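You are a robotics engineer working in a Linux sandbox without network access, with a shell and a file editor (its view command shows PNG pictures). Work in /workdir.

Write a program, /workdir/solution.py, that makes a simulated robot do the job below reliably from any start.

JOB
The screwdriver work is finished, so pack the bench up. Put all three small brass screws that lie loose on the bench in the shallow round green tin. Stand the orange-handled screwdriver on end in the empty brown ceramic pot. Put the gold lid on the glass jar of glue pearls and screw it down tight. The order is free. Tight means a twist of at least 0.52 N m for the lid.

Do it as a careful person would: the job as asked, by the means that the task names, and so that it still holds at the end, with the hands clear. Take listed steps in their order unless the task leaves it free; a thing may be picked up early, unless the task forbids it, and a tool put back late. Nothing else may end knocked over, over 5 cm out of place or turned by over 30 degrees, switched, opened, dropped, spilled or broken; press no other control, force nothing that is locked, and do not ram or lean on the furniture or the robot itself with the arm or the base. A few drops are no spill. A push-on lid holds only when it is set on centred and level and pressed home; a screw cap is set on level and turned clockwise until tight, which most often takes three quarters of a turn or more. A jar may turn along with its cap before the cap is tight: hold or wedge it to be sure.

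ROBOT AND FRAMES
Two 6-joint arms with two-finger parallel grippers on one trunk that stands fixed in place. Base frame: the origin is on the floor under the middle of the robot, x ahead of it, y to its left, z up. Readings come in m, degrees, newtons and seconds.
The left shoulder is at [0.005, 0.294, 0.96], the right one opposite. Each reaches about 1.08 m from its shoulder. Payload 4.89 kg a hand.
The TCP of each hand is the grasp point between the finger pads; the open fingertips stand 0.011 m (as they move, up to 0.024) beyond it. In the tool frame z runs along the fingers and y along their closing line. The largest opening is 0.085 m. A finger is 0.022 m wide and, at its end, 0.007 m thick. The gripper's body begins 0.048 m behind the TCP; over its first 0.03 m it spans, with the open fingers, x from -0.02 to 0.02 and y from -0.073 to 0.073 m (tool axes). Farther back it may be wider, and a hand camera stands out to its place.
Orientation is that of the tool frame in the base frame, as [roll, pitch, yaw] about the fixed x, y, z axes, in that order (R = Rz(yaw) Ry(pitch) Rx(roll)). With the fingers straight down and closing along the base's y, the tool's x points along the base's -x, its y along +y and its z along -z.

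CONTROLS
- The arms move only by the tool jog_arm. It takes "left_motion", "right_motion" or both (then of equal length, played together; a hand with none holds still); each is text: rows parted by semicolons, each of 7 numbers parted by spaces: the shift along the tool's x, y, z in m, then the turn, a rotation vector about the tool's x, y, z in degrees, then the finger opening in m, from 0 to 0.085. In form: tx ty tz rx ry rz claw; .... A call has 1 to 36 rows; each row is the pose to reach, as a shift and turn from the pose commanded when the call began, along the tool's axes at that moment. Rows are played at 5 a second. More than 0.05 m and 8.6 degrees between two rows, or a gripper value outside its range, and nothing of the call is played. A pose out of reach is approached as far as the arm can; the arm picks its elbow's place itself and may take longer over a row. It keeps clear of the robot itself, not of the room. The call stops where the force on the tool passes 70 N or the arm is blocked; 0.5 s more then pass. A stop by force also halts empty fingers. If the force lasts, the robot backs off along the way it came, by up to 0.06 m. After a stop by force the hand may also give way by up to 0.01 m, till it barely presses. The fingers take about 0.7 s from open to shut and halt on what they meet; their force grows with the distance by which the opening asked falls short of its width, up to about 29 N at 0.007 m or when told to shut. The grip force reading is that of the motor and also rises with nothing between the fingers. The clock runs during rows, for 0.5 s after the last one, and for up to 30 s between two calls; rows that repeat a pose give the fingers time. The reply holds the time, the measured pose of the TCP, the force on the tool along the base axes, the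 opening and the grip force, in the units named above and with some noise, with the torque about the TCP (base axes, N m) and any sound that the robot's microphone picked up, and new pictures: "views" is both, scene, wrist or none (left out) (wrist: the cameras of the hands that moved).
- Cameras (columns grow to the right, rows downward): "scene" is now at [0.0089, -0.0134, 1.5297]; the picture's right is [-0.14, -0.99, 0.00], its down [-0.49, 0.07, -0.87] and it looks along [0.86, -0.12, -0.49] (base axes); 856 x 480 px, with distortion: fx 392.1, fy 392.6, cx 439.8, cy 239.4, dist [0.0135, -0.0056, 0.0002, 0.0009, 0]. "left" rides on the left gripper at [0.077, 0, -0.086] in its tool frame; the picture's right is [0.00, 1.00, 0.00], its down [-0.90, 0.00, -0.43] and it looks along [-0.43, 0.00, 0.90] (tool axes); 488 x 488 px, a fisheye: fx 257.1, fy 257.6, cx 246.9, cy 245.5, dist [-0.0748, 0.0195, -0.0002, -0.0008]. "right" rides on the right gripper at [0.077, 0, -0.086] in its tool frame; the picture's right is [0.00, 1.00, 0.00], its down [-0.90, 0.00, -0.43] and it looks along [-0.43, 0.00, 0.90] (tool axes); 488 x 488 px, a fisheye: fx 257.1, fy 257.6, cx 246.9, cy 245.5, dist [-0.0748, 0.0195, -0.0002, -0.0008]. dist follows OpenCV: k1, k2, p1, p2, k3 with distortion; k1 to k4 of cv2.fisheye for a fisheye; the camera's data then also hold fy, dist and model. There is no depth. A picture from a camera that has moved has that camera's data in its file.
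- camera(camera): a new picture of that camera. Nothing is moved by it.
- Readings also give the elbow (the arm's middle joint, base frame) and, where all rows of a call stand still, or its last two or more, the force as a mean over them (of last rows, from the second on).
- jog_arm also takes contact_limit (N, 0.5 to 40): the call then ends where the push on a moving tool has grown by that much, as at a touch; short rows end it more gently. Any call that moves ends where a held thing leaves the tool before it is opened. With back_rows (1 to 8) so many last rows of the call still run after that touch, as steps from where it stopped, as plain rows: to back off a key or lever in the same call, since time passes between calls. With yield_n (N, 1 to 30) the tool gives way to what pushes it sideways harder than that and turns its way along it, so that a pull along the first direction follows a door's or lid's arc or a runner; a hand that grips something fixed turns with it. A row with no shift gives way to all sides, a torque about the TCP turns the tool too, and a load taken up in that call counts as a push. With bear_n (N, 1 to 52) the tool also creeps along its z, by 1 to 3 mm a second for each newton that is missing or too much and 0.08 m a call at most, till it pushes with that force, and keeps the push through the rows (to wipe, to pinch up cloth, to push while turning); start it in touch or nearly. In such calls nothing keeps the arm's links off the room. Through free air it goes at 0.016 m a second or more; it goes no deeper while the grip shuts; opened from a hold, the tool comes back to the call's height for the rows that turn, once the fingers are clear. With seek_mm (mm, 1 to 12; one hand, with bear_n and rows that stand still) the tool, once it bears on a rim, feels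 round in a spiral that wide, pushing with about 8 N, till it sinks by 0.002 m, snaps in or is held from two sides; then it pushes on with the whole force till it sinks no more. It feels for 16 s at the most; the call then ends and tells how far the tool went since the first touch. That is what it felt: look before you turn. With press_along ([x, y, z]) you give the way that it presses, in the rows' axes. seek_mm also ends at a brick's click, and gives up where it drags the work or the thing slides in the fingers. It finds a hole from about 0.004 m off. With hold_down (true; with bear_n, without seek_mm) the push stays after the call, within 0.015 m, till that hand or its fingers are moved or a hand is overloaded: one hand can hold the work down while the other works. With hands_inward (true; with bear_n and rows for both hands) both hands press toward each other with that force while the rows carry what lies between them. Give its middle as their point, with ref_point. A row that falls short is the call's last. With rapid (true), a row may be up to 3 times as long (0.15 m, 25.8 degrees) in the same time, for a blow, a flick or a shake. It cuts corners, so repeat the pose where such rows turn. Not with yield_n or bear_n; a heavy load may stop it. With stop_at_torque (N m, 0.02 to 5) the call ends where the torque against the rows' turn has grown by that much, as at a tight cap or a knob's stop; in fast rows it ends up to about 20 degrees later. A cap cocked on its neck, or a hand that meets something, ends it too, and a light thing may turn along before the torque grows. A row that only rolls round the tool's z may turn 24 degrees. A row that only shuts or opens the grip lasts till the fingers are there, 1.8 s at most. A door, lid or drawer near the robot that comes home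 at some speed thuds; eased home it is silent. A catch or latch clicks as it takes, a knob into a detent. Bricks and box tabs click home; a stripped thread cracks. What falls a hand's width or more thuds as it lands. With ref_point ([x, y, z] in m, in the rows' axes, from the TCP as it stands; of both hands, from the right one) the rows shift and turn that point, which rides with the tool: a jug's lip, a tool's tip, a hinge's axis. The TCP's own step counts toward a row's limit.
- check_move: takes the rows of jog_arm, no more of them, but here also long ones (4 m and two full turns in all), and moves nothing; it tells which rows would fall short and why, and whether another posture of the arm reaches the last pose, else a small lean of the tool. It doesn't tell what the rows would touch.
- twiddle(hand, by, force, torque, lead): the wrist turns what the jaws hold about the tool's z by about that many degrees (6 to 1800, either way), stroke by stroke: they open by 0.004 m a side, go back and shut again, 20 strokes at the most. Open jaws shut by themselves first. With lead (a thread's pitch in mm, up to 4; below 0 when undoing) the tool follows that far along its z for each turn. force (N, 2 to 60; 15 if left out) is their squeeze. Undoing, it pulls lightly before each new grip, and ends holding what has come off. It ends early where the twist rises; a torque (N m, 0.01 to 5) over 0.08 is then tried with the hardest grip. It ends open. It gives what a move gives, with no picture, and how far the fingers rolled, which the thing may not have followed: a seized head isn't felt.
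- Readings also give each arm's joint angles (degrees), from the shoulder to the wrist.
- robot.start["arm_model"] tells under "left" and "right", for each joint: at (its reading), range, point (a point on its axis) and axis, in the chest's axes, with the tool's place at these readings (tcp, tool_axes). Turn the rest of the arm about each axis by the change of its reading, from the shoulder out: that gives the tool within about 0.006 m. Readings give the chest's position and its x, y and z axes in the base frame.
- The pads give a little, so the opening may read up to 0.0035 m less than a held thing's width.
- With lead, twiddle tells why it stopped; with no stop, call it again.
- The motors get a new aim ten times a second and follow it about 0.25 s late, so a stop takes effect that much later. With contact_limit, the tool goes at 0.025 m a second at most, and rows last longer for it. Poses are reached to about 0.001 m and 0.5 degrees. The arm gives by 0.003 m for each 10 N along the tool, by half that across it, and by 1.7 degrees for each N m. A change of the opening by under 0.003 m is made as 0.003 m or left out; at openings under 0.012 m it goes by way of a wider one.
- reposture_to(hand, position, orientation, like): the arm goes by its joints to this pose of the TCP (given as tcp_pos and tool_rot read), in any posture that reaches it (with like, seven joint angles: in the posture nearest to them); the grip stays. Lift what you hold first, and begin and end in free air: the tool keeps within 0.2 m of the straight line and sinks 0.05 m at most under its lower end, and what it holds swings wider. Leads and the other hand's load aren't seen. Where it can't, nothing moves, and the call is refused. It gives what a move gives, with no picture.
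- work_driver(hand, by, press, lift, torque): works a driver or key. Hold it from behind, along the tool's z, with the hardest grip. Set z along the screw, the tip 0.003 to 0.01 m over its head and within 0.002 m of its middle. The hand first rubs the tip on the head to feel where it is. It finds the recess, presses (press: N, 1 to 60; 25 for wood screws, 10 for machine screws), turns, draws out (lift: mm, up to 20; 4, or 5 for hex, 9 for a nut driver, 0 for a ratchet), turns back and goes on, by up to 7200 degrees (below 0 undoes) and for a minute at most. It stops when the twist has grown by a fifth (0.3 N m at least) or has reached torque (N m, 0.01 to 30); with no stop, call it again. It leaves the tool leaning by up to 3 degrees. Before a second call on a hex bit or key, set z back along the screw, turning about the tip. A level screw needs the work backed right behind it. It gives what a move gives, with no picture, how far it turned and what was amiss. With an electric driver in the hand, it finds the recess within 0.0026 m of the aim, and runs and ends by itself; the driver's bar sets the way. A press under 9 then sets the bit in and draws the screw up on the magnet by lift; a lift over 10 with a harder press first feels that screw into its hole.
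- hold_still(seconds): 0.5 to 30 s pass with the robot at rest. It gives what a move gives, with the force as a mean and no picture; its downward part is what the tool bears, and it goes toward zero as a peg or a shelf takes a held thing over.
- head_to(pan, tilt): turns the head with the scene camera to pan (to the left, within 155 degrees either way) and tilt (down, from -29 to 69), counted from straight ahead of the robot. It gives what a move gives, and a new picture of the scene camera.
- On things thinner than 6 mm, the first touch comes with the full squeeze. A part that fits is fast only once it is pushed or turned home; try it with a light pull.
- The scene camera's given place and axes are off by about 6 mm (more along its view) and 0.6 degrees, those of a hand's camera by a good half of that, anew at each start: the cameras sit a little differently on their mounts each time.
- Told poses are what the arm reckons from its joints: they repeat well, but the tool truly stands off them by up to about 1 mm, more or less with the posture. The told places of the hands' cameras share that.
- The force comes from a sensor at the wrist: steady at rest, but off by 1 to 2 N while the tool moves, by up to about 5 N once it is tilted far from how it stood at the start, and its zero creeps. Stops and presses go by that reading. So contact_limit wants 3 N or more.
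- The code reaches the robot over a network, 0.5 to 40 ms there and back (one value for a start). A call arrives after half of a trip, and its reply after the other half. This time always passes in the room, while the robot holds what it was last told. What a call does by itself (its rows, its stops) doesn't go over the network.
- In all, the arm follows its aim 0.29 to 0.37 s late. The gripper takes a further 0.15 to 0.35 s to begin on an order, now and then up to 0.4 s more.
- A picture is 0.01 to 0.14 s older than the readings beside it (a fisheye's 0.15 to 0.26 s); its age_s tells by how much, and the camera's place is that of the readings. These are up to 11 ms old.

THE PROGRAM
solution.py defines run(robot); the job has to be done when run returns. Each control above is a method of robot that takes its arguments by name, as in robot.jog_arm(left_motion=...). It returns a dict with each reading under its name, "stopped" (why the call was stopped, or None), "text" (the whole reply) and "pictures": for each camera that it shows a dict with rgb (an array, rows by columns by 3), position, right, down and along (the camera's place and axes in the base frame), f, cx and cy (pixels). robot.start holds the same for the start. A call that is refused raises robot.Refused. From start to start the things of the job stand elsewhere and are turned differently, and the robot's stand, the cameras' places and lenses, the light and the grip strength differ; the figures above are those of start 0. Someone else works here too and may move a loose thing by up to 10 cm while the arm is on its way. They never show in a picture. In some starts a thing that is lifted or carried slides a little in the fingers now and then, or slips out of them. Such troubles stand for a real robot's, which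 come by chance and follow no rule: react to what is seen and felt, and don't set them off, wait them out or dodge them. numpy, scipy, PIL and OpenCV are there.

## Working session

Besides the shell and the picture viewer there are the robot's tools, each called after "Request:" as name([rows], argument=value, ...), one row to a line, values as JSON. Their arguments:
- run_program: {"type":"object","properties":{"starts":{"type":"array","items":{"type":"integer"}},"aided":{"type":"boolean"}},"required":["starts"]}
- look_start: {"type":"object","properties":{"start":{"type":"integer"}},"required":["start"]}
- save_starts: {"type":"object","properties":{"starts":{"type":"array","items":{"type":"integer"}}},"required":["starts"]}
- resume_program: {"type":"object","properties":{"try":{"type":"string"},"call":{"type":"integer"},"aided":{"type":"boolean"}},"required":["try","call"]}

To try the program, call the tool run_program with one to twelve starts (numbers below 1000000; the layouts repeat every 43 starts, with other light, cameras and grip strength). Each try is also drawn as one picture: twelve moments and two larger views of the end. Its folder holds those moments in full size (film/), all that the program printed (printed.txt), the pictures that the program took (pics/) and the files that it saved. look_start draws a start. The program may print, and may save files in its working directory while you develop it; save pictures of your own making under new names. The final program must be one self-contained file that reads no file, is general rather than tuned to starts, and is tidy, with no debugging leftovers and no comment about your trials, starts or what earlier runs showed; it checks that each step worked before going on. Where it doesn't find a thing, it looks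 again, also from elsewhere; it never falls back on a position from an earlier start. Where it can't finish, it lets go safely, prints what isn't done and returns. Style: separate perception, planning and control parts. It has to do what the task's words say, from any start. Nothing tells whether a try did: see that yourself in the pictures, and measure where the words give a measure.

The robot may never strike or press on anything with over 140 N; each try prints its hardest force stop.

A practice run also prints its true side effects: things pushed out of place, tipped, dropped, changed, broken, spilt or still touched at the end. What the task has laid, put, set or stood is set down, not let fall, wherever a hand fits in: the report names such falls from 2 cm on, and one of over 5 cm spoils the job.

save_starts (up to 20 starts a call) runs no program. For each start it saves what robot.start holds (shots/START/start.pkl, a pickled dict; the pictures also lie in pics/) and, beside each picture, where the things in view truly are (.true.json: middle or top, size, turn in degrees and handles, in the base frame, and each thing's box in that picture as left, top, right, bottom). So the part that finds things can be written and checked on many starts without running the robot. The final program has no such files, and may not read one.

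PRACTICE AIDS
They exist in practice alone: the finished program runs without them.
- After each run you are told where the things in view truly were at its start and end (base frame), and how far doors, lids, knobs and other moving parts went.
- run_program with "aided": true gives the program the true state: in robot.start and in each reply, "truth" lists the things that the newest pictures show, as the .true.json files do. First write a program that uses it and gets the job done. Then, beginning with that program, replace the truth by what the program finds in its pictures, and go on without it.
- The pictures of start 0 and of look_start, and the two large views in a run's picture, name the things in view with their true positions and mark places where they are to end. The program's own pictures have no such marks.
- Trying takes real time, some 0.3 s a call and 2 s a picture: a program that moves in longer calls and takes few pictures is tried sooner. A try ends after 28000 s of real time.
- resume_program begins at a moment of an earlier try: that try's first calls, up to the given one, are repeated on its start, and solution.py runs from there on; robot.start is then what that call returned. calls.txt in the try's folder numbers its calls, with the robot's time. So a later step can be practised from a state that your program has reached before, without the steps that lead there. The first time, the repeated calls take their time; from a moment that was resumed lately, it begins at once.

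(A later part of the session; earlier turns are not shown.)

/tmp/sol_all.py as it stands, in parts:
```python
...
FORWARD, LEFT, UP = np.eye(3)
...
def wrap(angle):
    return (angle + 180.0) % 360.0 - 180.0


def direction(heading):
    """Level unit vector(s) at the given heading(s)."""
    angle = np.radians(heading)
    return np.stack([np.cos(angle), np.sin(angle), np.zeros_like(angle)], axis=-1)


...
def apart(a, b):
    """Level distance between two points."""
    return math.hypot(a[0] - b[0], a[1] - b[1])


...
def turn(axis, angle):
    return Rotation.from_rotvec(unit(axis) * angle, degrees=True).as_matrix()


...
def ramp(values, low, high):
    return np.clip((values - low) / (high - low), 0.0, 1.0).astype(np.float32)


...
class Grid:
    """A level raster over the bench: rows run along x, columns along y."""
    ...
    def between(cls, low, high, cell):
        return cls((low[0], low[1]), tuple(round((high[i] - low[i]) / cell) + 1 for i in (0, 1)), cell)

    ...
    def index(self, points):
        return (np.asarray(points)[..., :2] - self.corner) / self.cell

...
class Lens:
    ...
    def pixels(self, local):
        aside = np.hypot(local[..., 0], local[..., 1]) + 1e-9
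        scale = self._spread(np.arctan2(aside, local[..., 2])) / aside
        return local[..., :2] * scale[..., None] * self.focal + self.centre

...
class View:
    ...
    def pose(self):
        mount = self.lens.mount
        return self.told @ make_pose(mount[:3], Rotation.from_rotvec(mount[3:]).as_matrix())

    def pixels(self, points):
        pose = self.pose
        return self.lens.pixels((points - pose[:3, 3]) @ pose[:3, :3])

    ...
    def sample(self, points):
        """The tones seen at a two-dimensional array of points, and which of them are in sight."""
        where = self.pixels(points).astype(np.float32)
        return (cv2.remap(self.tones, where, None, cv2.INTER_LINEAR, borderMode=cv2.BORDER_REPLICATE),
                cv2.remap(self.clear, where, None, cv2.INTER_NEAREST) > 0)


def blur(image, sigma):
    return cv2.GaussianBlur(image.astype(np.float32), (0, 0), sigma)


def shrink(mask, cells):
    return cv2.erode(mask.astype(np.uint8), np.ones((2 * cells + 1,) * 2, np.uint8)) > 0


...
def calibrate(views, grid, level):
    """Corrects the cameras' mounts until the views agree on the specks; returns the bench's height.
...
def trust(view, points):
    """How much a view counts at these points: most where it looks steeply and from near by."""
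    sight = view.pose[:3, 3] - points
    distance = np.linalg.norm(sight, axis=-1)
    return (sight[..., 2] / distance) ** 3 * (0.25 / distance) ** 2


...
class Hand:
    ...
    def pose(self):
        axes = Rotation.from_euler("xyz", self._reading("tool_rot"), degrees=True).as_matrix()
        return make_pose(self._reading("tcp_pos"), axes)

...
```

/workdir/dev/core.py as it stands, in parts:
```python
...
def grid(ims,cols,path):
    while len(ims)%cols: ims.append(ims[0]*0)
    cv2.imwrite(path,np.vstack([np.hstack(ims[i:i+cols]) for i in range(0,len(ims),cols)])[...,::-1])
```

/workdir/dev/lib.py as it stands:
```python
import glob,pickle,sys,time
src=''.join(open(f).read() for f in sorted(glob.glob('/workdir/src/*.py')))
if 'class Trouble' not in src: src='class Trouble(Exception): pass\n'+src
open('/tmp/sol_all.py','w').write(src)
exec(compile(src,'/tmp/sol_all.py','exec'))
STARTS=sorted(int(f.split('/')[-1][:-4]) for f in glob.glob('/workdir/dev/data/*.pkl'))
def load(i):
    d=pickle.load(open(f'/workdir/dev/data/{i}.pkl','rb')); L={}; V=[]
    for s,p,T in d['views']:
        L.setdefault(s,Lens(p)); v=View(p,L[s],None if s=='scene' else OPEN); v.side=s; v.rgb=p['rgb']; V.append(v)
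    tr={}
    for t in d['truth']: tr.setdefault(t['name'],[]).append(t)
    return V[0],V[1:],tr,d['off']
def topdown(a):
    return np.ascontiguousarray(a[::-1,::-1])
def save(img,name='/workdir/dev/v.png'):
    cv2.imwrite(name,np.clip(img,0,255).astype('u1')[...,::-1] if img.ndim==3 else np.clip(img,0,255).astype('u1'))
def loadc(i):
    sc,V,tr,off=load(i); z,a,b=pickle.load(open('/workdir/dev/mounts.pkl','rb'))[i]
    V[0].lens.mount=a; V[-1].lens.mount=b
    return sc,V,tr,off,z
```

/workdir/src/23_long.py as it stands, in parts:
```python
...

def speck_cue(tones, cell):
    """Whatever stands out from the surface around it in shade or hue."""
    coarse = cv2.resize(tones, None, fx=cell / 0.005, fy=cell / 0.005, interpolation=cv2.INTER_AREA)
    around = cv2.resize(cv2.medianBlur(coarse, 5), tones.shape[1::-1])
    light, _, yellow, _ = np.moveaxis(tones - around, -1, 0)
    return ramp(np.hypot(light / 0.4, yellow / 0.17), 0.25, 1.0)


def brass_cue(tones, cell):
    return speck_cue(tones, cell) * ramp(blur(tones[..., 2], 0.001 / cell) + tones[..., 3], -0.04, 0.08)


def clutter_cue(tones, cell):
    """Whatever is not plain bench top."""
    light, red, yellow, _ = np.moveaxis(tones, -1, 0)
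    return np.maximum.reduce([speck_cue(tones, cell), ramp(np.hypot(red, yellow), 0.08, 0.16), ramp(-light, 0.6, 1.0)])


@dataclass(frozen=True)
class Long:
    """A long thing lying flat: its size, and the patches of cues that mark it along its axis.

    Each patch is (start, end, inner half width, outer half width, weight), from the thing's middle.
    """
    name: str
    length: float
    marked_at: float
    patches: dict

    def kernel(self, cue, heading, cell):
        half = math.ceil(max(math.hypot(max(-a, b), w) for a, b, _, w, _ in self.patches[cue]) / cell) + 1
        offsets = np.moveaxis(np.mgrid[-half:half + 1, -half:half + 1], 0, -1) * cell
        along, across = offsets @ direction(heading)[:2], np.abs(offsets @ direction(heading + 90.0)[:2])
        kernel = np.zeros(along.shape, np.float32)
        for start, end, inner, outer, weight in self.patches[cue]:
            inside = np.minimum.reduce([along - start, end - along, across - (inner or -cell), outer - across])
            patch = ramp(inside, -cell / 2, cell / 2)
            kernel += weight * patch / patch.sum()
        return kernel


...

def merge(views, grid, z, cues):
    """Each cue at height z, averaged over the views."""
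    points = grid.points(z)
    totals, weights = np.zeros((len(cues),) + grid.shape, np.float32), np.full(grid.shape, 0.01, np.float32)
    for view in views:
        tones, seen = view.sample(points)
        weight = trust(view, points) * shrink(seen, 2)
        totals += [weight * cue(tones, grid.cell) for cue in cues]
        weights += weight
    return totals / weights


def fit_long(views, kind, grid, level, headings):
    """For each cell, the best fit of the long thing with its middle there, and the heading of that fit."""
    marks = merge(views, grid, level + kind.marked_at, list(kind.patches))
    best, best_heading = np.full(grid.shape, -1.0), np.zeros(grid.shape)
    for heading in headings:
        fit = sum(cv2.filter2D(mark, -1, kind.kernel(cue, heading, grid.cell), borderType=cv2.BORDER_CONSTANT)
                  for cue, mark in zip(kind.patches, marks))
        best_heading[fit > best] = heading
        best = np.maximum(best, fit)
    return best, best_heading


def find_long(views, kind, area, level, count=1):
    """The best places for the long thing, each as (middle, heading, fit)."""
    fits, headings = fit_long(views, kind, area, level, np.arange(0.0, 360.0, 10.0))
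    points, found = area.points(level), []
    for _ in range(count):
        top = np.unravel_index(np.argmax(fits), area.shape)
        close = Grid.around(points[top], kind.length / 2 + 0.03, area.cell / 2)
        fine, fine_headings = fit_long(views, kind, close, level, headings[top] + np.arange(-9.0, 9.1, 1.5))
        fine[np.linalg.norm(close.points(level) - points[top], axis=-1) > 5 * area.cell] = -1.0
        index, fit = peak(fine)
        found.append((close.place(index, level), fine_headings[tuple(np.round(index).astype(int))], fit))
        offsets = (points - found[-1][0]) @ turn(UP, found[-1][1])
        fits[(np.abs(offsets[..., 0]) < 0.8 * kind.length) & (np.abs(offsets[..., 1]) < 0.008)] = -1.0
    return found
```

Request:
run_program(starts=[0,1,2,4,5,15,21,23,28,29])

```text
start 0: the program ran to its end; ended at 51 s after 23 calls; force stops 0; side effects: none; picture: runs/013_start0/film.png
truly, at the start (base frame, m): spare capstan middle [0.835, -0.237, 0.94], turned 62.0 degrees; green tin middle [0.701, -0.42, 0.945], turned 171.0 degrees; spare capstan middle [0.661, -0.144, 0.94], turned 124.0 degrees; spare capstan middle [0.71, 0.0, 0.94], turned 156.0 degrees; cross screwdriver middle [0.612, 0.047, 0.95], turned -102.0 degrees; brush jar middle [0.76, 0.089, 0.977], turned 14.0 degrees; jar of glue pearls middle [0.784, 0.188, 0.989], turned -172.0 degrees; green tape strip middle [0.628, -0.897, 0.99], turned -90.0 degrees
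truly, at the end (base frame, m): spare capstan middle [0.835, -0.237, 0.94], turned 62.0 degrees; green tin middle [0.701, -0.42, 0.945], turned 171.0 degrees; spare capstan middle [0.661, -0.144, 0.94], turned 124.0 degrees; spare capstan middle [0.71, 0.0, 0.94], turned 156.0 degrees; cross screwdriver middle [0.612, 0.047, 0.95], turned -102.0 degrees; brush jar middle [0.76, 0.089, 0.977], turned 14.0 degrees; jar of glue pearls middle [0.784, 0.188, 0.989], turned -172.0 degrees; green tape strip middle [0.628, -0.897, 0.99], turned -90.0 degrees
truly, parts that move: kitchen scale tare button slides from 0 (shut) to 2 (open) mm: -0 at the start, -0 to -0 on the way, -0 at the end; glue pot switch turns from -14 (shut) to 14 (open) degrees: -14 at the start, -14 to -14 on the way, -14 at the end; jacket thermometer needle turns from 0 (shut) to 270 (open) degrees: 0 at the start, 0 to 0 on the way, 0 at the end
edge 0.5740000000000001

start 1: the program ran to its end; ended at 53 s after 23 calls; force stops 0; side effects: none; picture: runs/013_start1/film.png
truly, at the start (base frame, m): spare capstan middle [0.835, -0.272, 0.94], turned -132.0 degrees; green tin middle [0.685, -0.308, 0.945], turned 87.0 degrees; spare capstan middle [0.8, -0.399, 0.94], turned -2.0 degrees; spare capstan middle [0.838, 0.038, 0.94], turned -18.0 degrees; cross screwdriver middle [0.713, 0.07, 0.95], turned -71.0 degrees; brush jar middle [0.823, -0.142, 0.977], turned -25.0 degrees; jar of glue pearls middle [0.828, 0.153, 0.989], turned 88.0 degrees
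truly, at the end (base frame, m): spare capstan middle [0.835, -0.272, 0.94], turned -132.0 degrees; green tin middle [0.685, -0.308, 0.945], turned 87.0 degrees; spare capstan middle [0.8, -0.399, 0.94], turned -2.0 degrees; spare capstan middle [0.838, 0.038, 0.94], turned -18.0 degrees; cross screwdriver middle [0.713, 0.07, 0.95], turned -71.0 degrees; brush jar middle [0.823, -0.142, 0.977], turned -25.0 degrees; jar of glue pearls middle [0.828, 0.153, 0.989], turned 88.0 degrees
truly, parts that move: kitchen scale tare button slides from 0 (shut) to 2 (open) mm: -0 at the start, -0 to -0 on the way, -0 at the end; glue pot switch turns from -14 (shut) to 14 (open) degrees: -14 at the start, -14 to -14 on the way, -14 at the end; jacket thermometer needle turns from 0 (shut) to 270 (open) degrees: 0 at the start, 0 to 0 on the way, 0 at the end
edge 0.6260000000000001
left 0.27 0.02; left 0.04 0.04; right -0.07 0.01;

start 2: the program ran to its end; ended at 54 s after 23 calls; force stops 0; side effects: none; picture: runs/013_start2/film.png
truly, at the start (base frame, m): green tin middle [0.736, -0.439, 0.945], turned -71.0 degrees; cross screwdriver middle [0.747, -0.019, 0.95], turned 121.0 degrees; brush jar middle [0.858, -0.238, 0.977], turned 92.0 degrees; jar of glue pearls middle [0.86, 0.1, 0.989], turned -90.0 degrees
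truly, at the end (base frame, m): spare capstan middle [0.761, -0.144, 0.94], turned 81.0 degrees; green tin middle [0.736, -0.439, 0.945], turned -71.0 degrees; spare capstan middle [0.888, -0.135, 0.94], turned -85.0 degrees; cross screwdriver middle [0.747, -0.019, 0.95], turned 121.0 degrees; brush jar middle [0.858, -0.238, 0.977], turned 92.0 degrees; jar of glue pearls middle [0.86, 0.1, 0.989], turned -90.0 degrees
truly, parts that move: glue pot switch turns from -14 (shut) to 14 (open) degrees: -14 at the start, -14 to -14 on the way, -14 at the end; kitchen scale tare button slides from 0 (shut) to 2 (open) mm: -0 at the start, -0 to -0 on the way, -0 at the end; jacket thermometer needle turns from 0 (shut) to 270 (open) degrees: 0 at the start, 0 to 0 on the way, 0 at the end
edge 0.6820000000000002
left 0.27 0.07; left 0.15 0.01; left 0.04 0.1; right -0.43 0.04; right -0.2 0.05; right -0.07 0.06;

start 4: the program ran to its end; ended at 54 s after 23 calls; force stops 0; side effects: none; picture: runs/013_start4/film.png
truly, at the start (base frame, m): green tin middle [0.855, -0.369, 0.945], turned -36.0 degrees; spare capstan middle [0.7, -0.094, 0.94], turned 156.0 degrees; cross screwdriver middle [0.76, 0.01, 0.95], turned -90.0 degrees; brush jar middle [0.857, -0.023, 0.977], turned 156.0 degrees; jar of glue pearls middle [0.838, 0.078, 0.989], turned 5.0 degrees
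truly, at the end (base frame, m): green tin middle [0.855, -0.369, 0.945], turned -36.0 degrees; spare capstan middle [0.7, -0.094, 0.94], turned 156.0 degrees; spare capstan middle [0.897, -0.092, 0.94], turned 126.0 degrees; cross screwdriver middle [0.76, 0.01, 0.95], turned -90.0 degrees; brush jar middle [0.857, -0.023, 0.977], turned 156.0 degrees; jar of glue pearls middle [0.838, 0.078, 0.989], turned 5.0 degrees
truly, parts that move: kitchen scale tare button slides from 0 (shut) to 2 (open) mm: -0 at the start, -0 to -0 on the way, -0 at the end; glue pot switch turns from -14 (shut) to 14 (open) degrees: -14 at the start, -14 to -14 on the way, -14 at the end; jacket thermometer needle turns from 0 (shut) to 270 (open) degrees: 0 at the start, 0 to 0 on the way, 0 at the end
edge 0.6940000000000002
left 0.27 0.08; left 0.15 0.02; left 0.04 0.11; right -0.43 0.06; right -0.2 0.07; right -0.07 0.07;

start 5: the program ran to its end; ended at 54 s after 23 calls; force stops 0; side effects: none; picture: runs/013_start5/film.png
truly, at the start (base frame, m): spare capstan middle [0.66, -0.267, 0.94], turned 178.0 degrees; green tin middle [0.771, -0.483, 0.945], turned 100.0 degrees; cross screwdriver middle [0.674, 0.063, 0.95], turned 68.0 degrees; brush jar middle [0.825, -0.094, 0.977], turned 23.0 degrees; jar of glue pearls middle [0.802, 0.029, 0.989], turned 53.0 degrees
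truly, at the end (base frame, m): spare capstan middle [0.66, -0.267, 0.94], turned 178.0 degrees; green tin middle [0.771, -0.483, 0.945], turned 100.0 degrees; cross screwdriver middle [0.674, 0.063, 0.95], turned 68.0 degrees; brush jar middle [0.825, -0.094, 0.977], turned 23.0 degrees; jar of glue pearls middle [0.802, 0.029, 0.989], turned 53.0 degrees
truly, parts that move: glue pot switch turns from -14 (shut) to 14 (open) degrees: -14 at the start, -14 to -14 on the way, -14 at the end; kitchen scale tare button slides from 0 (shut) to 2 (open) mm: -0 at the start, -0 to -0 on the way, -0 at the end
edge 0.6120000000000001
left 0.04 0.03;

start 15: the program ran to its end; ended at 52 s after 23 calls; force stops 0; side effects: none; picture: runs/013_start15/film.png
truly, at the start (base frame, m): green tin middle [0.771, -0.422, 0.945], turned 45.0 degrees; spare capstan middle [0.65, -0.374, 0.94], turned 119.0 degrees; spare capstan middle [0.603, 0.084, 0.94], turned -153.0 degrees; cross screwdriver middle [0.667, 0.043, 0.95], turned 97.0 degrees; brush jar middle [0.754, -0.042, 0.977], turned 82.0 degrees; jar of glue pearls middle [0.774, 0.124, 0.989], turned 81.0 degrees
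truly, at the end (base frame, m): green tin middle [0.771, -0.422, 0.945], turned 45.0 degrees; spare capstan middle [0.603, 0.084, 0.94], turned -153.0 degrees; cross screwdriver middle [0.667, 0.043, 0.95], turned 97.0 degrees; brush jar middle [0.754, -0.042, 0.977], turned 82.0 degrees; jar of glue pearls middle [0.774, 0.124, 0.989], turned 81.0 degrees
truly, parts that move: kitchen scale tare button slides from 0 (shut) to 2 (open) mm: -0 at the start, -0 to -0 on the way, -0 at the end; glue pot switch turns from -14 (shut) to 14 (open) degrees: -14 at the start, -14 to -14 on the way, -14 at the end
edge 0.6000000000000001
left 0.04 0.02;

start 21: the program ran to its end; ended at 52 s after 23 calls; force stops 0; side effects: none; picture: runs/013_start21/film.png
truly, at the start (base frame, m): green tin middle [0.808, -0.366, 0.945], turned 152.0 degrees; spare capstan middle [0.657, -0.155, 0.94], turned -176.0 degrees; spare capstan middle [0.786, -0.196, 0.94], turned 80.0 degrees; cross screwdriver middle [0.73, 0.01, 0.95], turned 87.0 degrees; brush jar middle [0.828, -0.115, 0.977], turned -140.0 degrees; jar of glue pearls middle [0.812, 0.104, 0.989], turned -22.0 degrees; lid middle [0.77, 0.25, 0.942], turned -90.0 degrees
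truly, at the end (base frame, m): green tin middle [0.808, -0.366, 0.945], turned 152.0 degrees; spare capstan middle [0.657, -0.155, 0.94], turned -176.0 degrees; spare capstan middle [0.786, -0.196, 0.94], turned 80.0 degrees; cross screwdriver middle [0.73, 0.01, 0.95], turned 87.0 degrees; brush jar middle [0.828, -0.115, 0.977], turned -140.0 degrees; jar of glue pearls middle [0.812, 0.104, 0.989], turned -22.0 degrees
truly, parts that move: kitchen scale tare button slides from 0 (shut) to 2 (open) mm: -0 at the start, -0 to -0 on the way, -0 at the end; glue pot switch turns from -14 (shut) to 14 (open) degrees: -14 at the start, -14 to -14 on the way, -14 at the end; jacket thermometer needle turns from 0 (shut) to 270 (open) degrees: 0 at the start, 0 to 0 on the way, 0 at the end
edge 0.6280000000000001
left 0.27 0.02; left 0.04 0.05; right -0.07 0.01;

start 23: the program ran to its end; ended at 53 s after 23 calls; force stops 0; side effects: none; picture: runs/013_start23/film.png
truly, at the start (base frame, m): spare capstan middle [0.755, -0.345, 0.94], turned -147.0 degrees; green tin middle [0.802, -0.416, 0.945], turned 93.0 degrees; spare capstan middle [0.664, -0.218, 0.94], turned 157.0 degrees; cross screwdriver middle [0.617, 0.002, 0.95], turned 90.0 degrees; brush jar middle [0.78, 0.057, 0.977], turned 66.0 degrees; jar of glue pearls middle [0.63, 0.261, 0.989], turned 122.0 degrees; lid middle [0.72, 0.25, 0.942], turned -90.0 degrees
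truly, at the end (base frame, m): green tin middle [0.802, -0.416, 0.945], turned 93.0 degrees; spare capstan middle [0.664, -0.218, 0.94], turned 157.0 degrees; spare capstan middle [0.773, -0.153, 0.94], turned 116.0 degrees; cross screwdriver middle [0.617, 0.002, 0.95], turned 90.0 degrees; brush jar middle [0.78, 0.057, 0.977], turned 66.0 degrees; jar of glue pearls middle [0.63, 0.261, 0.989], turned 122.0 degrees
truly, parts that move: kitchen scale tare button slides from 0 (shut) to 2 (open) mm: -0 at the start, -0 to -0 on the way, -0 at the end; glue pot switch turns from -14 (shut) to 14 (open) degrees: -14 at the start, -14 to -14 on the way, -14 at the end; jacket thermometer needle turns from 0 (shut) to 270 (open) degrees: 0 at the start, 0 to 0 on the way, 0 at the end
edge 0.5780000000000001

start 28: the program ran to its end; ended at 52 s after 23 calls; force stops 0; side effects: none; picture: runs/013_start28/film.png
truly, at the start (base frame, m): green tin middle [0.698, -0.319, 0.945], turned 150.0 degrees; spare capstan middle [0.804, -0.144, 0.94], turned -119.0 degrees; spare capstan middle [0.834, 0.066, 0.94], turned -75.0 degrees; cross screwdriver middle [0.653, 0.192, 0.95], turned -85.0 degrees; brush jar middle [0.656, -0.136, 0.977], turned -94.0 degrees; jar of glue pearls middle [0.691, -0.005, 0.989], turned 108.0 degrees
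truly, at the end (base frame, m): spare capstan middle [1.03, -0.04, 0.94], turned 71.0 degrees; green tin middle [0.698, -0.319, 0.945], turned 150.0 degrees; spare capstan middle [0.804, -0.144, 0.94], turned -119.0 degrees; spare capstan middle [0.834, 0.066, 0.94], turned -75.0 degrees; cross screwdriver middle [0.653, 0.192, 0.95], turned -85.0 degrees; brush jar middle [0.656, -0.136, 0.977], turned -94.0 degrees; jar of glue pearls middle [0.691, -0.005, 0.989], turned 108.0 degrees
truly, parts that move: kitchen scale tare button slides from 0 (shut) to 2 (open) mm: -0 at the start, -0 to -0 on the way, -0 at the end; glue pot switch turns from -14 (shut) to 14 (open) degrees: -14 at the start, -14 to -14 on the way, -14 at the end; jacket thermometer needle turns from 0 (shut) to 270 (open) degrees: 0 at the start, 0 to 0 on the way, 0 at the end
edge 0.6640000000000001
left 0.27 0.05; left 0.04 0.08; right -0.43 0.03; right -0.2 0.04; right -0.07 0.04;

start 29: the program ran to its end; ended at 52 s after 23 calls; force stops 0; side effects: none; picture: runs/013_start29/film.png
truly, at the start (base frame, m): spare capstan middle [0.628, -0.302, 0.94], turned 15.0 degrees; green tin middle [0.765, -0.389, 0.945], turned -5.0 degrees; spare capstan middle [0.609, -0.221, 0.94], turned 44.0 degrees; spare capstan middle [0.647, -0.134, 0.94], turned -170.0 degrees; cross screwdriver middle [0.66, 0.06, 0.95], turned -90.0 degrees; brush jar middle [0.735, 0.022, 0.977], turned 32.0 degrees; jar of glue pearls middle [0.609, 0.229, 0.989], turned -83.0 degrees
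truly, at the end (base frame, m): spare capstan middle [0.628, -0.302, 0.94], turned 15.0 degrees; green tin middle [0.765, -0.389, 0.945], turned -5.0 degrees; spare capstan middle [0.609, -0.221, 0.94], turned 44.0 degrees; spare capstan middle [0.647, -0.134, 0.94], turned -170.0 degrees; cross screwdriver middle [0.66, 0.06, 0.95], turned -90.0 degrees; brush jar middle [0.735, 0.022, 0.977], turned 32.0 degrees; jar of glue pearls middle [0.609, 0.229, 0.989], turned -83.0 degrees
truly, parts that move: kitchen scale tare button slides from 0 (shut) to 2 (open) mm: -0 at the start, -0 to -0 on the way, -0 at the end; glue pot switch turns from -14 (shut) to 14 (open) degrees: -14 at the start, -14 to -14 on the way, -14 at the end
edge 0.5920000000000001
left 0.04 0.01;
```

```bash
cd /workdir && mkdir -p dev/data2 && cat > /tmp/c.py <<'EOF'
import pickle
for i in [0,1,2,4,5,15,21,23,28,29]:
    d=pickle.load(open(f'/workdir/dev/data/{i}.pkl','rb')); log=pickle.load(open(f'/workdir/runs/013_start{i}/log.pkl','rb'))
    d['views']=[(s,r['pictures'][s],T) for s,r,T in log]
    pickle.dump(d,open(f'/workdir/dev/data/{100+i}.pkl','wb'))
exec(open('/workdir/dev/lib.py').read())
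M=pickle.load(open('/workdir/dev/mounts.pkl','rb'))
np.set_printoptions(precision=1,suppress=True,linewidth=200)
for i in STARTS:
    if i<100: continue
    sc,V,tr,off=load(i); G=Grid.between((0.56,-0.75),(1.15,0.6),0.001)
    z=calibrate(V,G,0.935); g,o=calibrate.debug; g=np.linalg.norm(g,axis=1)
    M[i]=(z,V[0].lens.mount,V[-1].lens.mount)
    print(i,len(g),'med %.2f'%(np.median(g)*1e3),'z %.4f'%z,(M[i][1]-M[i-100][1])*1e3,(M[i][2]-M[i-100][2])*1e3)
pickle.dump(M,open('/workdir/dev/mounts.pkl','wb'))
EOF
python3 /tmp/c.py; rmdir dev/data2
cat > src/24_relief.py <<'EOF'


def relief(views, grid, level, tallest=0.16, step=0.005):
    """How high things stand over each cell: the height at which the views agree best on its look."""
    heights, costs = np.arange(0.0, tallest, step), []
    for height in heights:
        points, looks, weights = grid.points(level + height), [], []
        for view in views:
            tones, seen = view.sample(points)
            light = tones[..., 0] - 0.7 * blur(tones[..., 0], 0.02 / grid.cell)
            looks.append(np.dstack([light, 1.5 * tones[..., 1:3]]))
            weights.append(np.sqrt(trust(view, points)) * seen)
        cost, total = np.full(grid.shape, 0.003), np.full(grid.shape, 0.005)
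        for a, b in itertools.combinations(range(len(views)), 2):
            weight = weights[a] * weights[b]
            cost += weight * ramp(np.abs(looks[a] - looks[b]).sum(axis=-1), 0.0, 0.3)
            total += weight
        costs.append(blur(cost, 0.007 / grid.cell) / blur(total, 0.007 / grid.cell))
    relief.costs = np.array(costs)
    return heights[np.argmin(np.array(costs) + (0.1 * (heights > 0) + 1.0 * heights)[:, None, None], axis=0)]
EOF
cat > /tmp/t3.py <<'EOF'
exec(open('/workdir/dev/lib.py').read())
out=[]
for i in (100,105,128):
    sc,V,tr,off,z=loadc(i); G=Grid.between((0.55,-0.7),(1.15,0.55),0.002); t=time.time()
    H=relief(V,G,z); print(time.time()-t)
    P=G.points(z); W=[trust(v,P)*v.sample(P)[1] for v in V]; k=np.argmax(W,0)
    im=np.choose(k[...,None],[cv2.remap(v.rgb,v.pixels(P).astype('f4'),None,1) for v in V])
    out.append(np.hstack([topdown(im),topdown(cv2.applyColorMap((H/0.16*255).astype('u1'),cv2.COLORMAP_TURBO)[...,::-1])]))
save(np.vstack(out))
EOF
python3 /tmp/t3.py
```

```text
100 616 med 0.24 z 0.9350 [-0.3 -0.1 -0.4 -1.2  1.8  0.3] [-0.1 -0.1  0.1 -0.7  0.5  0.3]
101 595 med 0.33 z 0.9352 [ 0.2 -0.5 -0.7 -0.8 -0.5  1.6] [ 0.   0.3 -0.1  3.1  0.8 -0.7]
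102 513 med 0.28 z 0.9357 [ 0.1  0.2  0.1  1.4 -1.1  1.4] [ 0.2 -0.   0.   0.4 -0.3 -1.5]
104 543 med 0.33 z 0.9347 [ 0.2 -0.  -0.4  0.8  0.   1.6] [-0.8 -0.3  0.2 -0.1  1.3 -0.8]
105 572 med 0.32 z 0.9347 [ 0.2 -0.5  0.2 -0.5 -0.4  0.6] [ 0.  -0.2  0.  -1.1  0.8  0.1]
115 587 med 0.32 z 0.9346 [ 0.1 -0.  -0.3 -0.   0.2  0.5] [ 0.1  0.   0.3 -0.4  0.3 -1. ]
121 536 med 0.35 z 0.9358 [-0.   0.1 -0.1  0.6 -0.1 -0. ] [-0.2 -0.5  0.6 -3.1  1.8 -0.2]
123 562 med 0.25 z 0.9353 [-0.7 -0.1 -0.1 -0.9  1.1  1.6] [-0.8 -0.4  0.1 -1.1  1.8 -0.2]
128 692 med 0.30 z 0.9343 [ 0.4  0.3  0.2  1.1 -0.7  2. ] [ 0.1 -0.6 -0.5 -1.8  0.8 -0.9]
129 601 med 0.23 z 0.9360 [-0.1  0.1 -0.2  0.4  0.4  0.8] [-0.5  0.3  0.2  0.7  1.  -0.5]
28.512073755264282
25.08130645751953
30.07670283317566
```

View /workdir/dev/v.png

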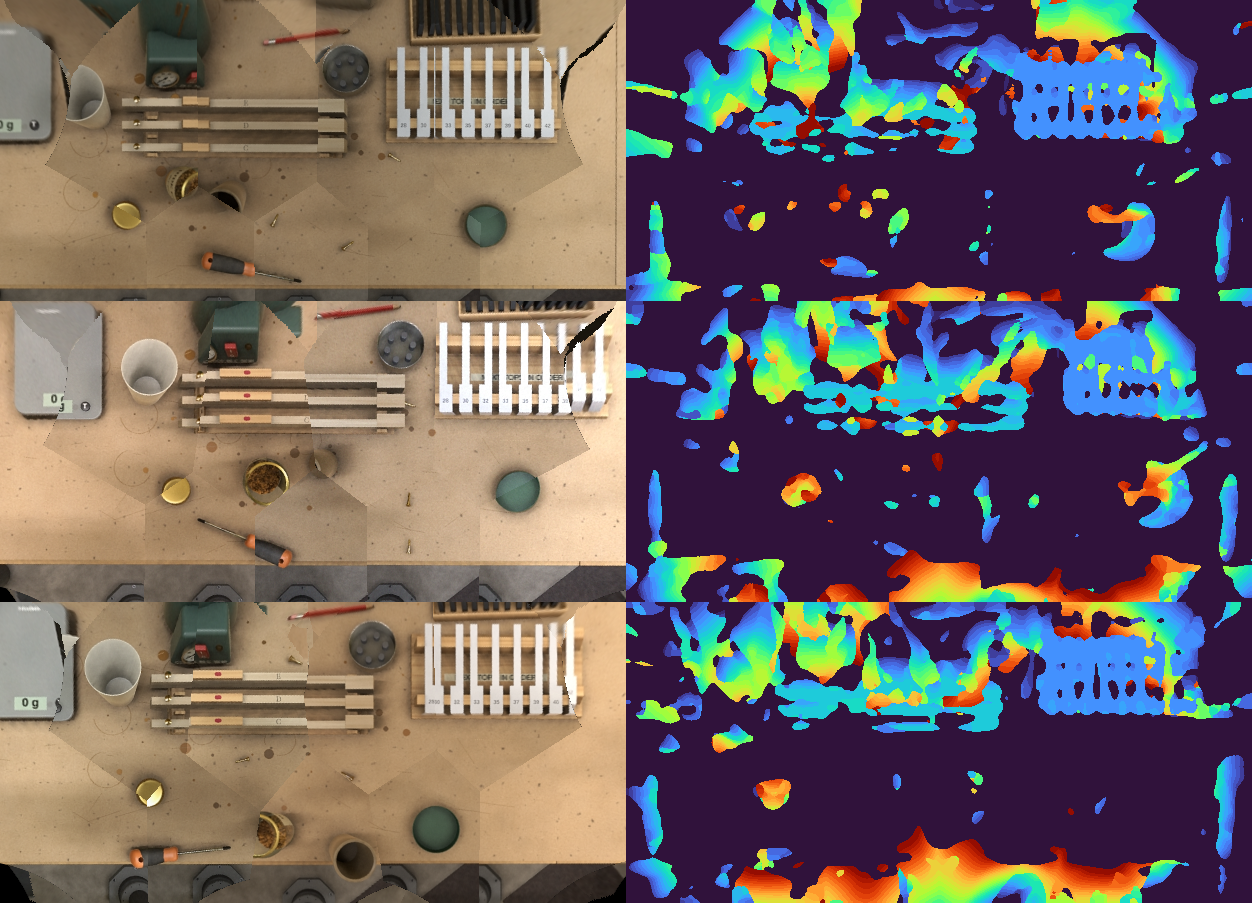

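```bash
cd /workdir && cat > src/24_relief.py <<'EOF'


def relief(views, grid, level, tallest=0.1, step=0.003):
    """How high things stand over each cell: the height at which the views' edges fall together."""
    heights, points, plans = np.arange(0.0, tallest, step), grid.points(level), []
    for view in views:
        tones, seen = view.sample(points)
        detail = blur(tones[..., 0], 0.001 / grid.cell) - blur(tones[..., 0], 0.004 / grid.cell)
        detail /= np.sqrt(blur(detail ** 2, 0.005 / grid.cell) + 0.04 ** 2)
        weight = np.sqrt(trust(view, points)) * shrink(seen, 3)
        plans.append(np.dstack([detail * weight, weight]).astype(np.float32))
    agreement = []
    for height in heights:
        layers = []
        for view, plan in zip(views, plans):
            eye = view.pose[:3, 3]
            scale = 1 - height / (eye[2] - level)
            shift = grid.index(eye)[::-1] * (1 - scale)
            layers.append(cv2.warpAffine(plan, np.column_stack([scale * np.eye(2), shift]), grid.shape[::-1]))
        pairs = blur(np.sum(layers, axis=0) ** 2 - np.sum(np.square(layers), axis=0), 0.006 / grid.cell)
        agreement.append(pairs[..., 0] / (pairs[..., 1] + 0.02))
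    relief.a = np.array(agreement)
    return np.where(np.max(agreement, axis=0) > 0.25, heights[np.argmax(agreement, axis=0)], 0.0)
EOF
sed -i 's/H\/0.16/H\/0.1/; s/(0.55,-0.7),(1.15,0.55)/(0.55,-0.7),(1.25,0.55)/' /tmp/t3.py; python3 /tmp/t3.py
```

```text
6.321692705154419
3.4800057411193848
2.972212553024292
```

View /workdir/dev/v.png

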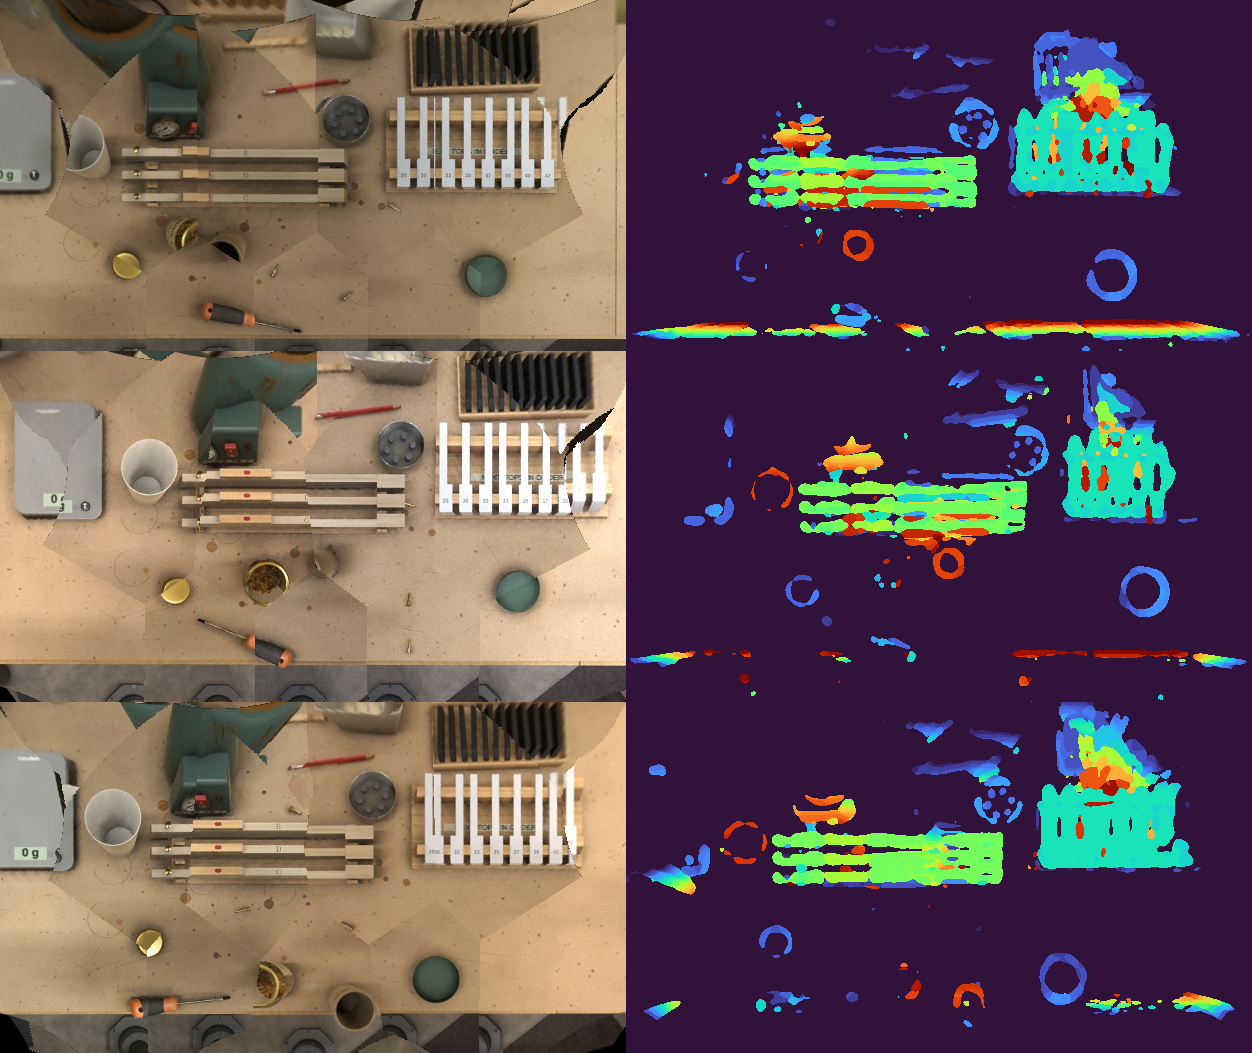

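```bash
cd /workdir && cat > src/24_relief.py <<'EOF'


def plain_top(views, grid, level):
    """The cells that some view, looking steeply, shows as plain bench top; stains don't count."""
    points, plain = grid.points(level), np.zeros(grid.shape, bool)
    for view in views:
        tones, seen = view.sample(points)
        calm = seen & (trust(view, points) > 0.15) & (clutter_cue(tones, grid.cell) < 0.35)
        plain |= ndimage.binary_opening(calm, np.ones((round(0.016 / grid.cell),) * 2))
    patches, _ = ndimage.label(plain)
    plain = np.isin(patches, 1 + np.flatnonzero(np.bincount(patches.ravel())[1:] * grid.cell ** 2 > 0.002))
    return ndimage.binary_closing(plain, np.ones((round(0.018 / grid.cell),) * 2))


def sweep_heights(views, grid, level, tallest=0.1, step=0.003):
    """For each cell, the height at which the views' edges fall together; 0 where none do."""
    heights, points, plans = np.arange(0.0, tallest, step), grid.points(level), []
    for view in views:
        tones, seen = view.sample(points)
        detail = blur(tones[..., 0], 0.001 / grid.cell) - blur(tones[..., 0], 0.004 / grid.cell)
        detail /= np.sqrt(blur(detail ** 2, 0.005 / grid.cell) + 0.04 ** 2)
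        weight = np.sqrt(trust(view, points)) * shrink(seen, 3)
        plans.append(np.dstack([detail * weight, weight]).astype(np.float32))
    agreement = []
    for height in heights:
        layers = []
        for view, plan in zip(views, plans):
            eye = view.pose[:3, 3]
            scale = 1 - height / (eye[2] - level)
            shift = grid.index(eye)[::-1] * (1 - scale)
            layers.append(cv2.warpAffine(plan, np.column_stack([scale * np.eye(2), shift]), grid.shape[::-1]))
        pairs = blur(np.sum(layers, axis=0) ** 2 - np.sum(np.square(layers), axis=0), 0.006 / grid.cell)
        agreement.append(pairs[..., 0] / (pairs[..., 1] + 0.02))
    return np.where(np.max(agreement, axis=0) > 0.22, heights[np.argmax(agreement, axis=0)], 0.0)


def map_clutter(views, grid, level, known):
    """The bench's front edge, and the height of what stands on the bench outside the `known` cells."""
    plain, points = plain_top(views, grid, level), grid.points(level)
    share = plain.mean(axis=1)
    edge = points[np.argmax(share > 0.5 * share.max()), 0, 0]
    heights = sweep_heights(views, grid, level)
    raised = (heights > 0.005) & ~plain & ~known & (points[..., 0] > edge + 0.03)
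    raised = ndimage.binary_opening(raised, np.ones((3, 3)))
    window, usual = round(0.04 / grid.cell), np.zeros(grid.shape)
    count = ndimage.uniform_filter(raised.astype(float), window)
    for height in np.unique(heights[raised]):
        usual[ndimage.uniform_filter((raised & (heights >= height)).astype(float), window) > 0.5 * count + 1e-6] = height
    filled = ndimage.binary_fill_holes(ndimage.binary_closing(raised, np.ones((window // 2,) * 2))) & ~plain
    return edge, usual * filled, plain
EOF
python3 - <<'EOF'
s=open('/workdir/src/23_long.py').read()
a=s.index('def speck_cue'); b=s.index('def merge')
s=s[:a]+'''def speck_cue(tones, cell):
    """Whatever stands out from the surface around it in shade or hue."""
    coarse = cv2.resize(tones, None, fx=cell / 0.005, fy=cell / 0.005, interpolation=cv2.INTER_AREA)
    around = cv2.resize(cv2.medianBlur(coarse, 5), tones.shape[1::-1])
    light, _, yellow, _ = np.moveaxis(tones - around, -1, 0)
    return ramp(np.hypot(light / 0.4, yellow / 0.17), 0.25, 1.0)


def brass_cue(tones, cell):
    """Specks that are yellow close by; glints amid them are filled in."""
    window = np.ones((2 * round(0.0015 / cell) + 1,) * 2, np.uint8)
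    yellow = cv2.dilate(blur(tones[..., 2], 0.001 / cell) + tones[..., 3], window)
    return cv2.morphologyEx(speck_cue(tones, cell), cv2.MORPH_CLOSE, window) * ramp(yellow, -0.05, 0.05)


def clutter_cue(tones, cell):
    """Whatever is not plain bench top."""
    light, red, yellow, _ = np.moveaxis(tones, -1, 0)
    return np.maximum.reduce([speck_cue(tones, cell), ramp(np.hypot(red, yellow), 0.08, 0.16), ramp(-light, 0.6, 1.0)])


@dataclass(frozen=True)
class Patch:
    """A strip on both sides of a long thing's axis, from `start` to `end` as seen from its middle."""
    cue: object
    start: float
    end: float
    outer: float
    inner: float = -1.0

    def mean(self, marks, heading, cell):
        """The cue's mean over the strip, for the thing's middle at each cell."""
        half = math.ceil(math.hypot(max(-self.start, self.end), self.outer) / cell) + 1
        offsets = np.moveaxis(np.mgrid[-half:half + 1, -half:half + 1], 0, -1) * cell
        along, across = offsets @ direction(heading)[:2], np.abs(offsets @ direction(heading + 90.0)[:2])
        depth = np.minimum.reduce([along - self.start, self.end - along, across - self.inner, self.outer - across])
        kernel = ramp(depth, -cell / 2, cell / 2)
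        return cv2.filter2D(marks[self.cue], -1, kernel / kernel.sum(), borderType=cv2.BORDER_CONSTANT)


@dataclass(frozen=True)
class Long:
    """A long thing lying flat: the patches that must show their cue, and those that must not."""
    name: str
    length: float
    marked_at: float
    marked: tuple
    blank: tuple

    def fit(self, marks, heading, cell):
        marked, blank = ([patch.mean(marks, heading, cell) for patch in patches]
                         for patches in (self.marked, self.blank))
        return (np.mean(marked, axis=0) + np.min(marked, axis=0) - np.mean(blank, axis=0) - np.max(blank, axis=0)) / 2


DRIVER = Long("screwdriver", 0.204, 0.017,
              (Patch(orange_cue, -0.102, -0.086, 0.013), Patch(rubber_cue, -0.085, -0.024, 0.013),
               Patch(orange_cue, -0.023, 0.001, 0.0125), Patch(clutter_cue, 0.005, 0.1, 0.003)),
              (Patch(orange_cue, -0.084, -0.026, 0.02), Patch(orange_cue, 0.003, 0.02, 0.016)))
SCREW = Long("screw", 0.029, 0.004,
             (Patch(brass_cue, -0.013, -0.006, 0.0018), Patch(brass_cue, -0.006, 0.001, 0.0022),
              Patch(brass_cue, 0.001, 0.008, 0.0024), Patch(brass_cue, 0.008, 0.013, 0.0045)),
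             (Patch(speck_cue, -0.016, 0.004, 0.009, 0.0055), Patch(speck_cue, 0.004, 0.016, 0.011, 0.0075),
              Patch(speck_cue, -0.024, -0.017, 0.004), Patch(speck_cue, 0.017, 0.024, 0.004)))


'''+s[b:]
s=s.replace("    return totals / weights\n","    return dict(zip(cues, totals / weights))\n")
s=s.replace("list(kind.patches))","list({patch.cue for patch in kind.marked + kind.blank}))")
s=s.replace("""        fit = sum(cv2.filter2D(mark, -1, kind.kernel(cue, heading, grid.cell), borderType=cv2.BORDER_CONSTANT)
                  for cue, mark in zip(kind.patches, marks))
""","        fit = kind.fit(marks, heading, grid.cell)\n")
s=s.replace("""        offsets = (points - found[-1][0]) @ turn(UP, found[-1][1])
        fits[(np.abs(offsets[..., 0]) < 0.8 * kind.length) & (np.abs(offsets[..., 1]) < 0.008)] = -1.0
""","""        offsets = (points - found[-1][0]) @ turn(UP, found[-1][1])
        fits[np.hypot(offsets[..., 0] / 0.8, offsets[..., 1] / 0.4) < kind.length] = -1.0
""")
open('/workdir/src/23_long.py','w').write(s)
EOF
cat > /tmp/t.py <<'EOF'
exec(open('/workdir/dev/lib.py').read())
np.set_printoptions(precision=1,suppress=True,linewidth=200)
for i in STARTS:
    if i+100 in STARTS: continue
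    sc,V,tr,off,z=loadc(i); lo,hi=(0.55,-0.65),(1.1,0.45); t=time.time()
    d=tr['cross screwdriver'][0]; f=find_long(V,DRIVER,Grid.between(lo,hi,0.003),z,2)
    e=(f[0][0]-d['centre'])@turn(UP,d['yaw'])*1e3
    out=['drv %4.1f %4.1f %4.1f f%.2f/%.2f |'%(e[0],e[1],wrap(f[0][1]-d['yaw']),f[0][2],f[1][2])]
    for p,h,fit in find_long(V,SCREW,Grid.between(lo,hi,0.0012),z,4):
        s=min(tr['spare capstan'],key=lambda s:apart(s['centre'],p))
        out.append('%.2f[%.1f,%d]'%(fit,apart(s['centre'],p)*1e3,wrap(h-s['yaw'])) if apart(s['centre'],p)<0.01 else '%.2f X(%.2f,%.2f)'%(fit,p[0]-off[0],p[1]-off[1]))
    print('%2d'%i,' '.join(out))
print(time.time()-t)
EOF
python3 /tmp/t.py &
cat > /tmp/t3.py <<'EOF'
exec(open('/workdir/dev/lib.py').read())
out=[]
for i in (100,102,104,105,121,128):
    sc,V,tr,off,z=loadc(i); G=Grid.between((0.54,-0.7),(1.15,0.55),0.002); t=time.time(); P=G.points(z)
    known=np.zeros(G.shape,bool)
    for n,r in (('green tin',0.06),('lid',0.045),('brush jar',0.05),('jar of glue pearls',0.05)): known|=np.linalg.norm(P[...,:2]-tr[n][0]['centre'][:2],axis=-1)<r
    edge,H,plain=map_clutter(V,G,z,known); print(i,edge-off[0],time.time()-t,file=sys.stderr)
    im=cv2.applyColorMap((H/0.1*255).astype('u1'),cv2.COLORMAP_TURBO)[...,::-1].copy(); im[plain]=(90,90,90)
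    for t in sum(tr.values(),[]):
        if 'size' in t and t['name'] in('loose bare key','key cradle','keytop rack','spare capstan'):
            c=np.array([[1,1],[1,-1],[-1,-1],[-1,1]])*np.array(t['size'][:2])/2@turn(UP,t['yaw'])[:2,:2].T+t['centre'][:2]
            cv2.polylines(im,[G.index(c)[:,::-1].round().astype('i4')],True,(255,255,255))
    out.append(topdown(im))
save(np.vstack([np.hstack(out[k:k+2]) for k in (0,2,4)]))
EOF
python3 /tmp/t3.py; wait
```

```text
Still running in the background as job /tmp/bash_jobs.1000/8bcfb4123be8 (pid 2921).100 0.6280000000000001 4.383555173873901
102 0.6300000000000001 3.038613796234131
104 0.6300000000000001 3.3847496509552
105 0.63 3.7521395683288574
121 0.628 3.3841817378997803
128 0.632 3.1934568881988525
```

View /workdir/dev/v.png

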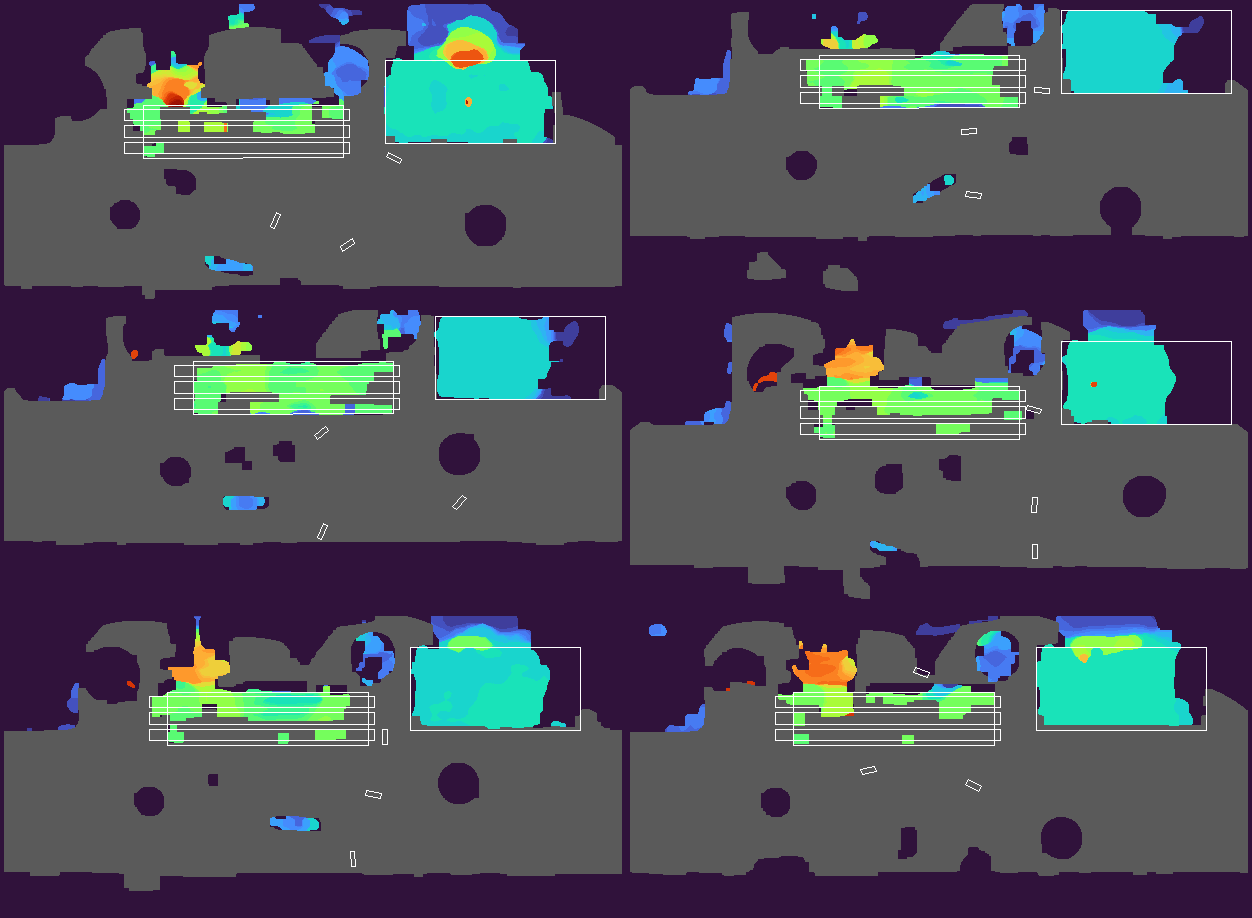

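```bash
sleep 60; cat /tmp/bash_jobs.1000/8bcfb4123be8/stdout; top -bn1 | head -12
```

```text
top - 12:53:56 up  2:06,  0 users,  load average: 1.00, 0.97, 0.84
Tasks: 83 total, 3 running, 80 sleep, 0 d-sleep, 0 stopped, 0 zombie
%Cpu(s): 50.0 us,  0.0 sy,  0.0 ni, 50.0 id,  0.0 wa,  0.0 hi,  0.0 si,  0.0 st 
MiB Mem :   3984.7 total,   3626.8 free,    418.0 used,    127.9 buff/cache     
MiB Swap:      0.0 total,      0.0 free,      0.0 used.   3566.8 avail Mem 

  PID USER      PR  NI    VIRT    RES    SHR S  %CPU  %MEM     TIME+ COMMAND
 2926 agent     20   0  649440 213836  55872 R  98.1   5.2  10:53.02 python3.13
    1 root      10 -10   61892  11248   9252 S   0.0   0.3   0:17.29 process_a+
    2 root      20   0       0      0      0 S   0.0   0.0   0:00.01 kthreadd
    3 root      20   0       0      0      0 S   0.0   0.0   0:00.00 pool_work+
    4 root       0 -20       0      0      0 I   0.0   0.0   0:00.00 kworker/R+
```

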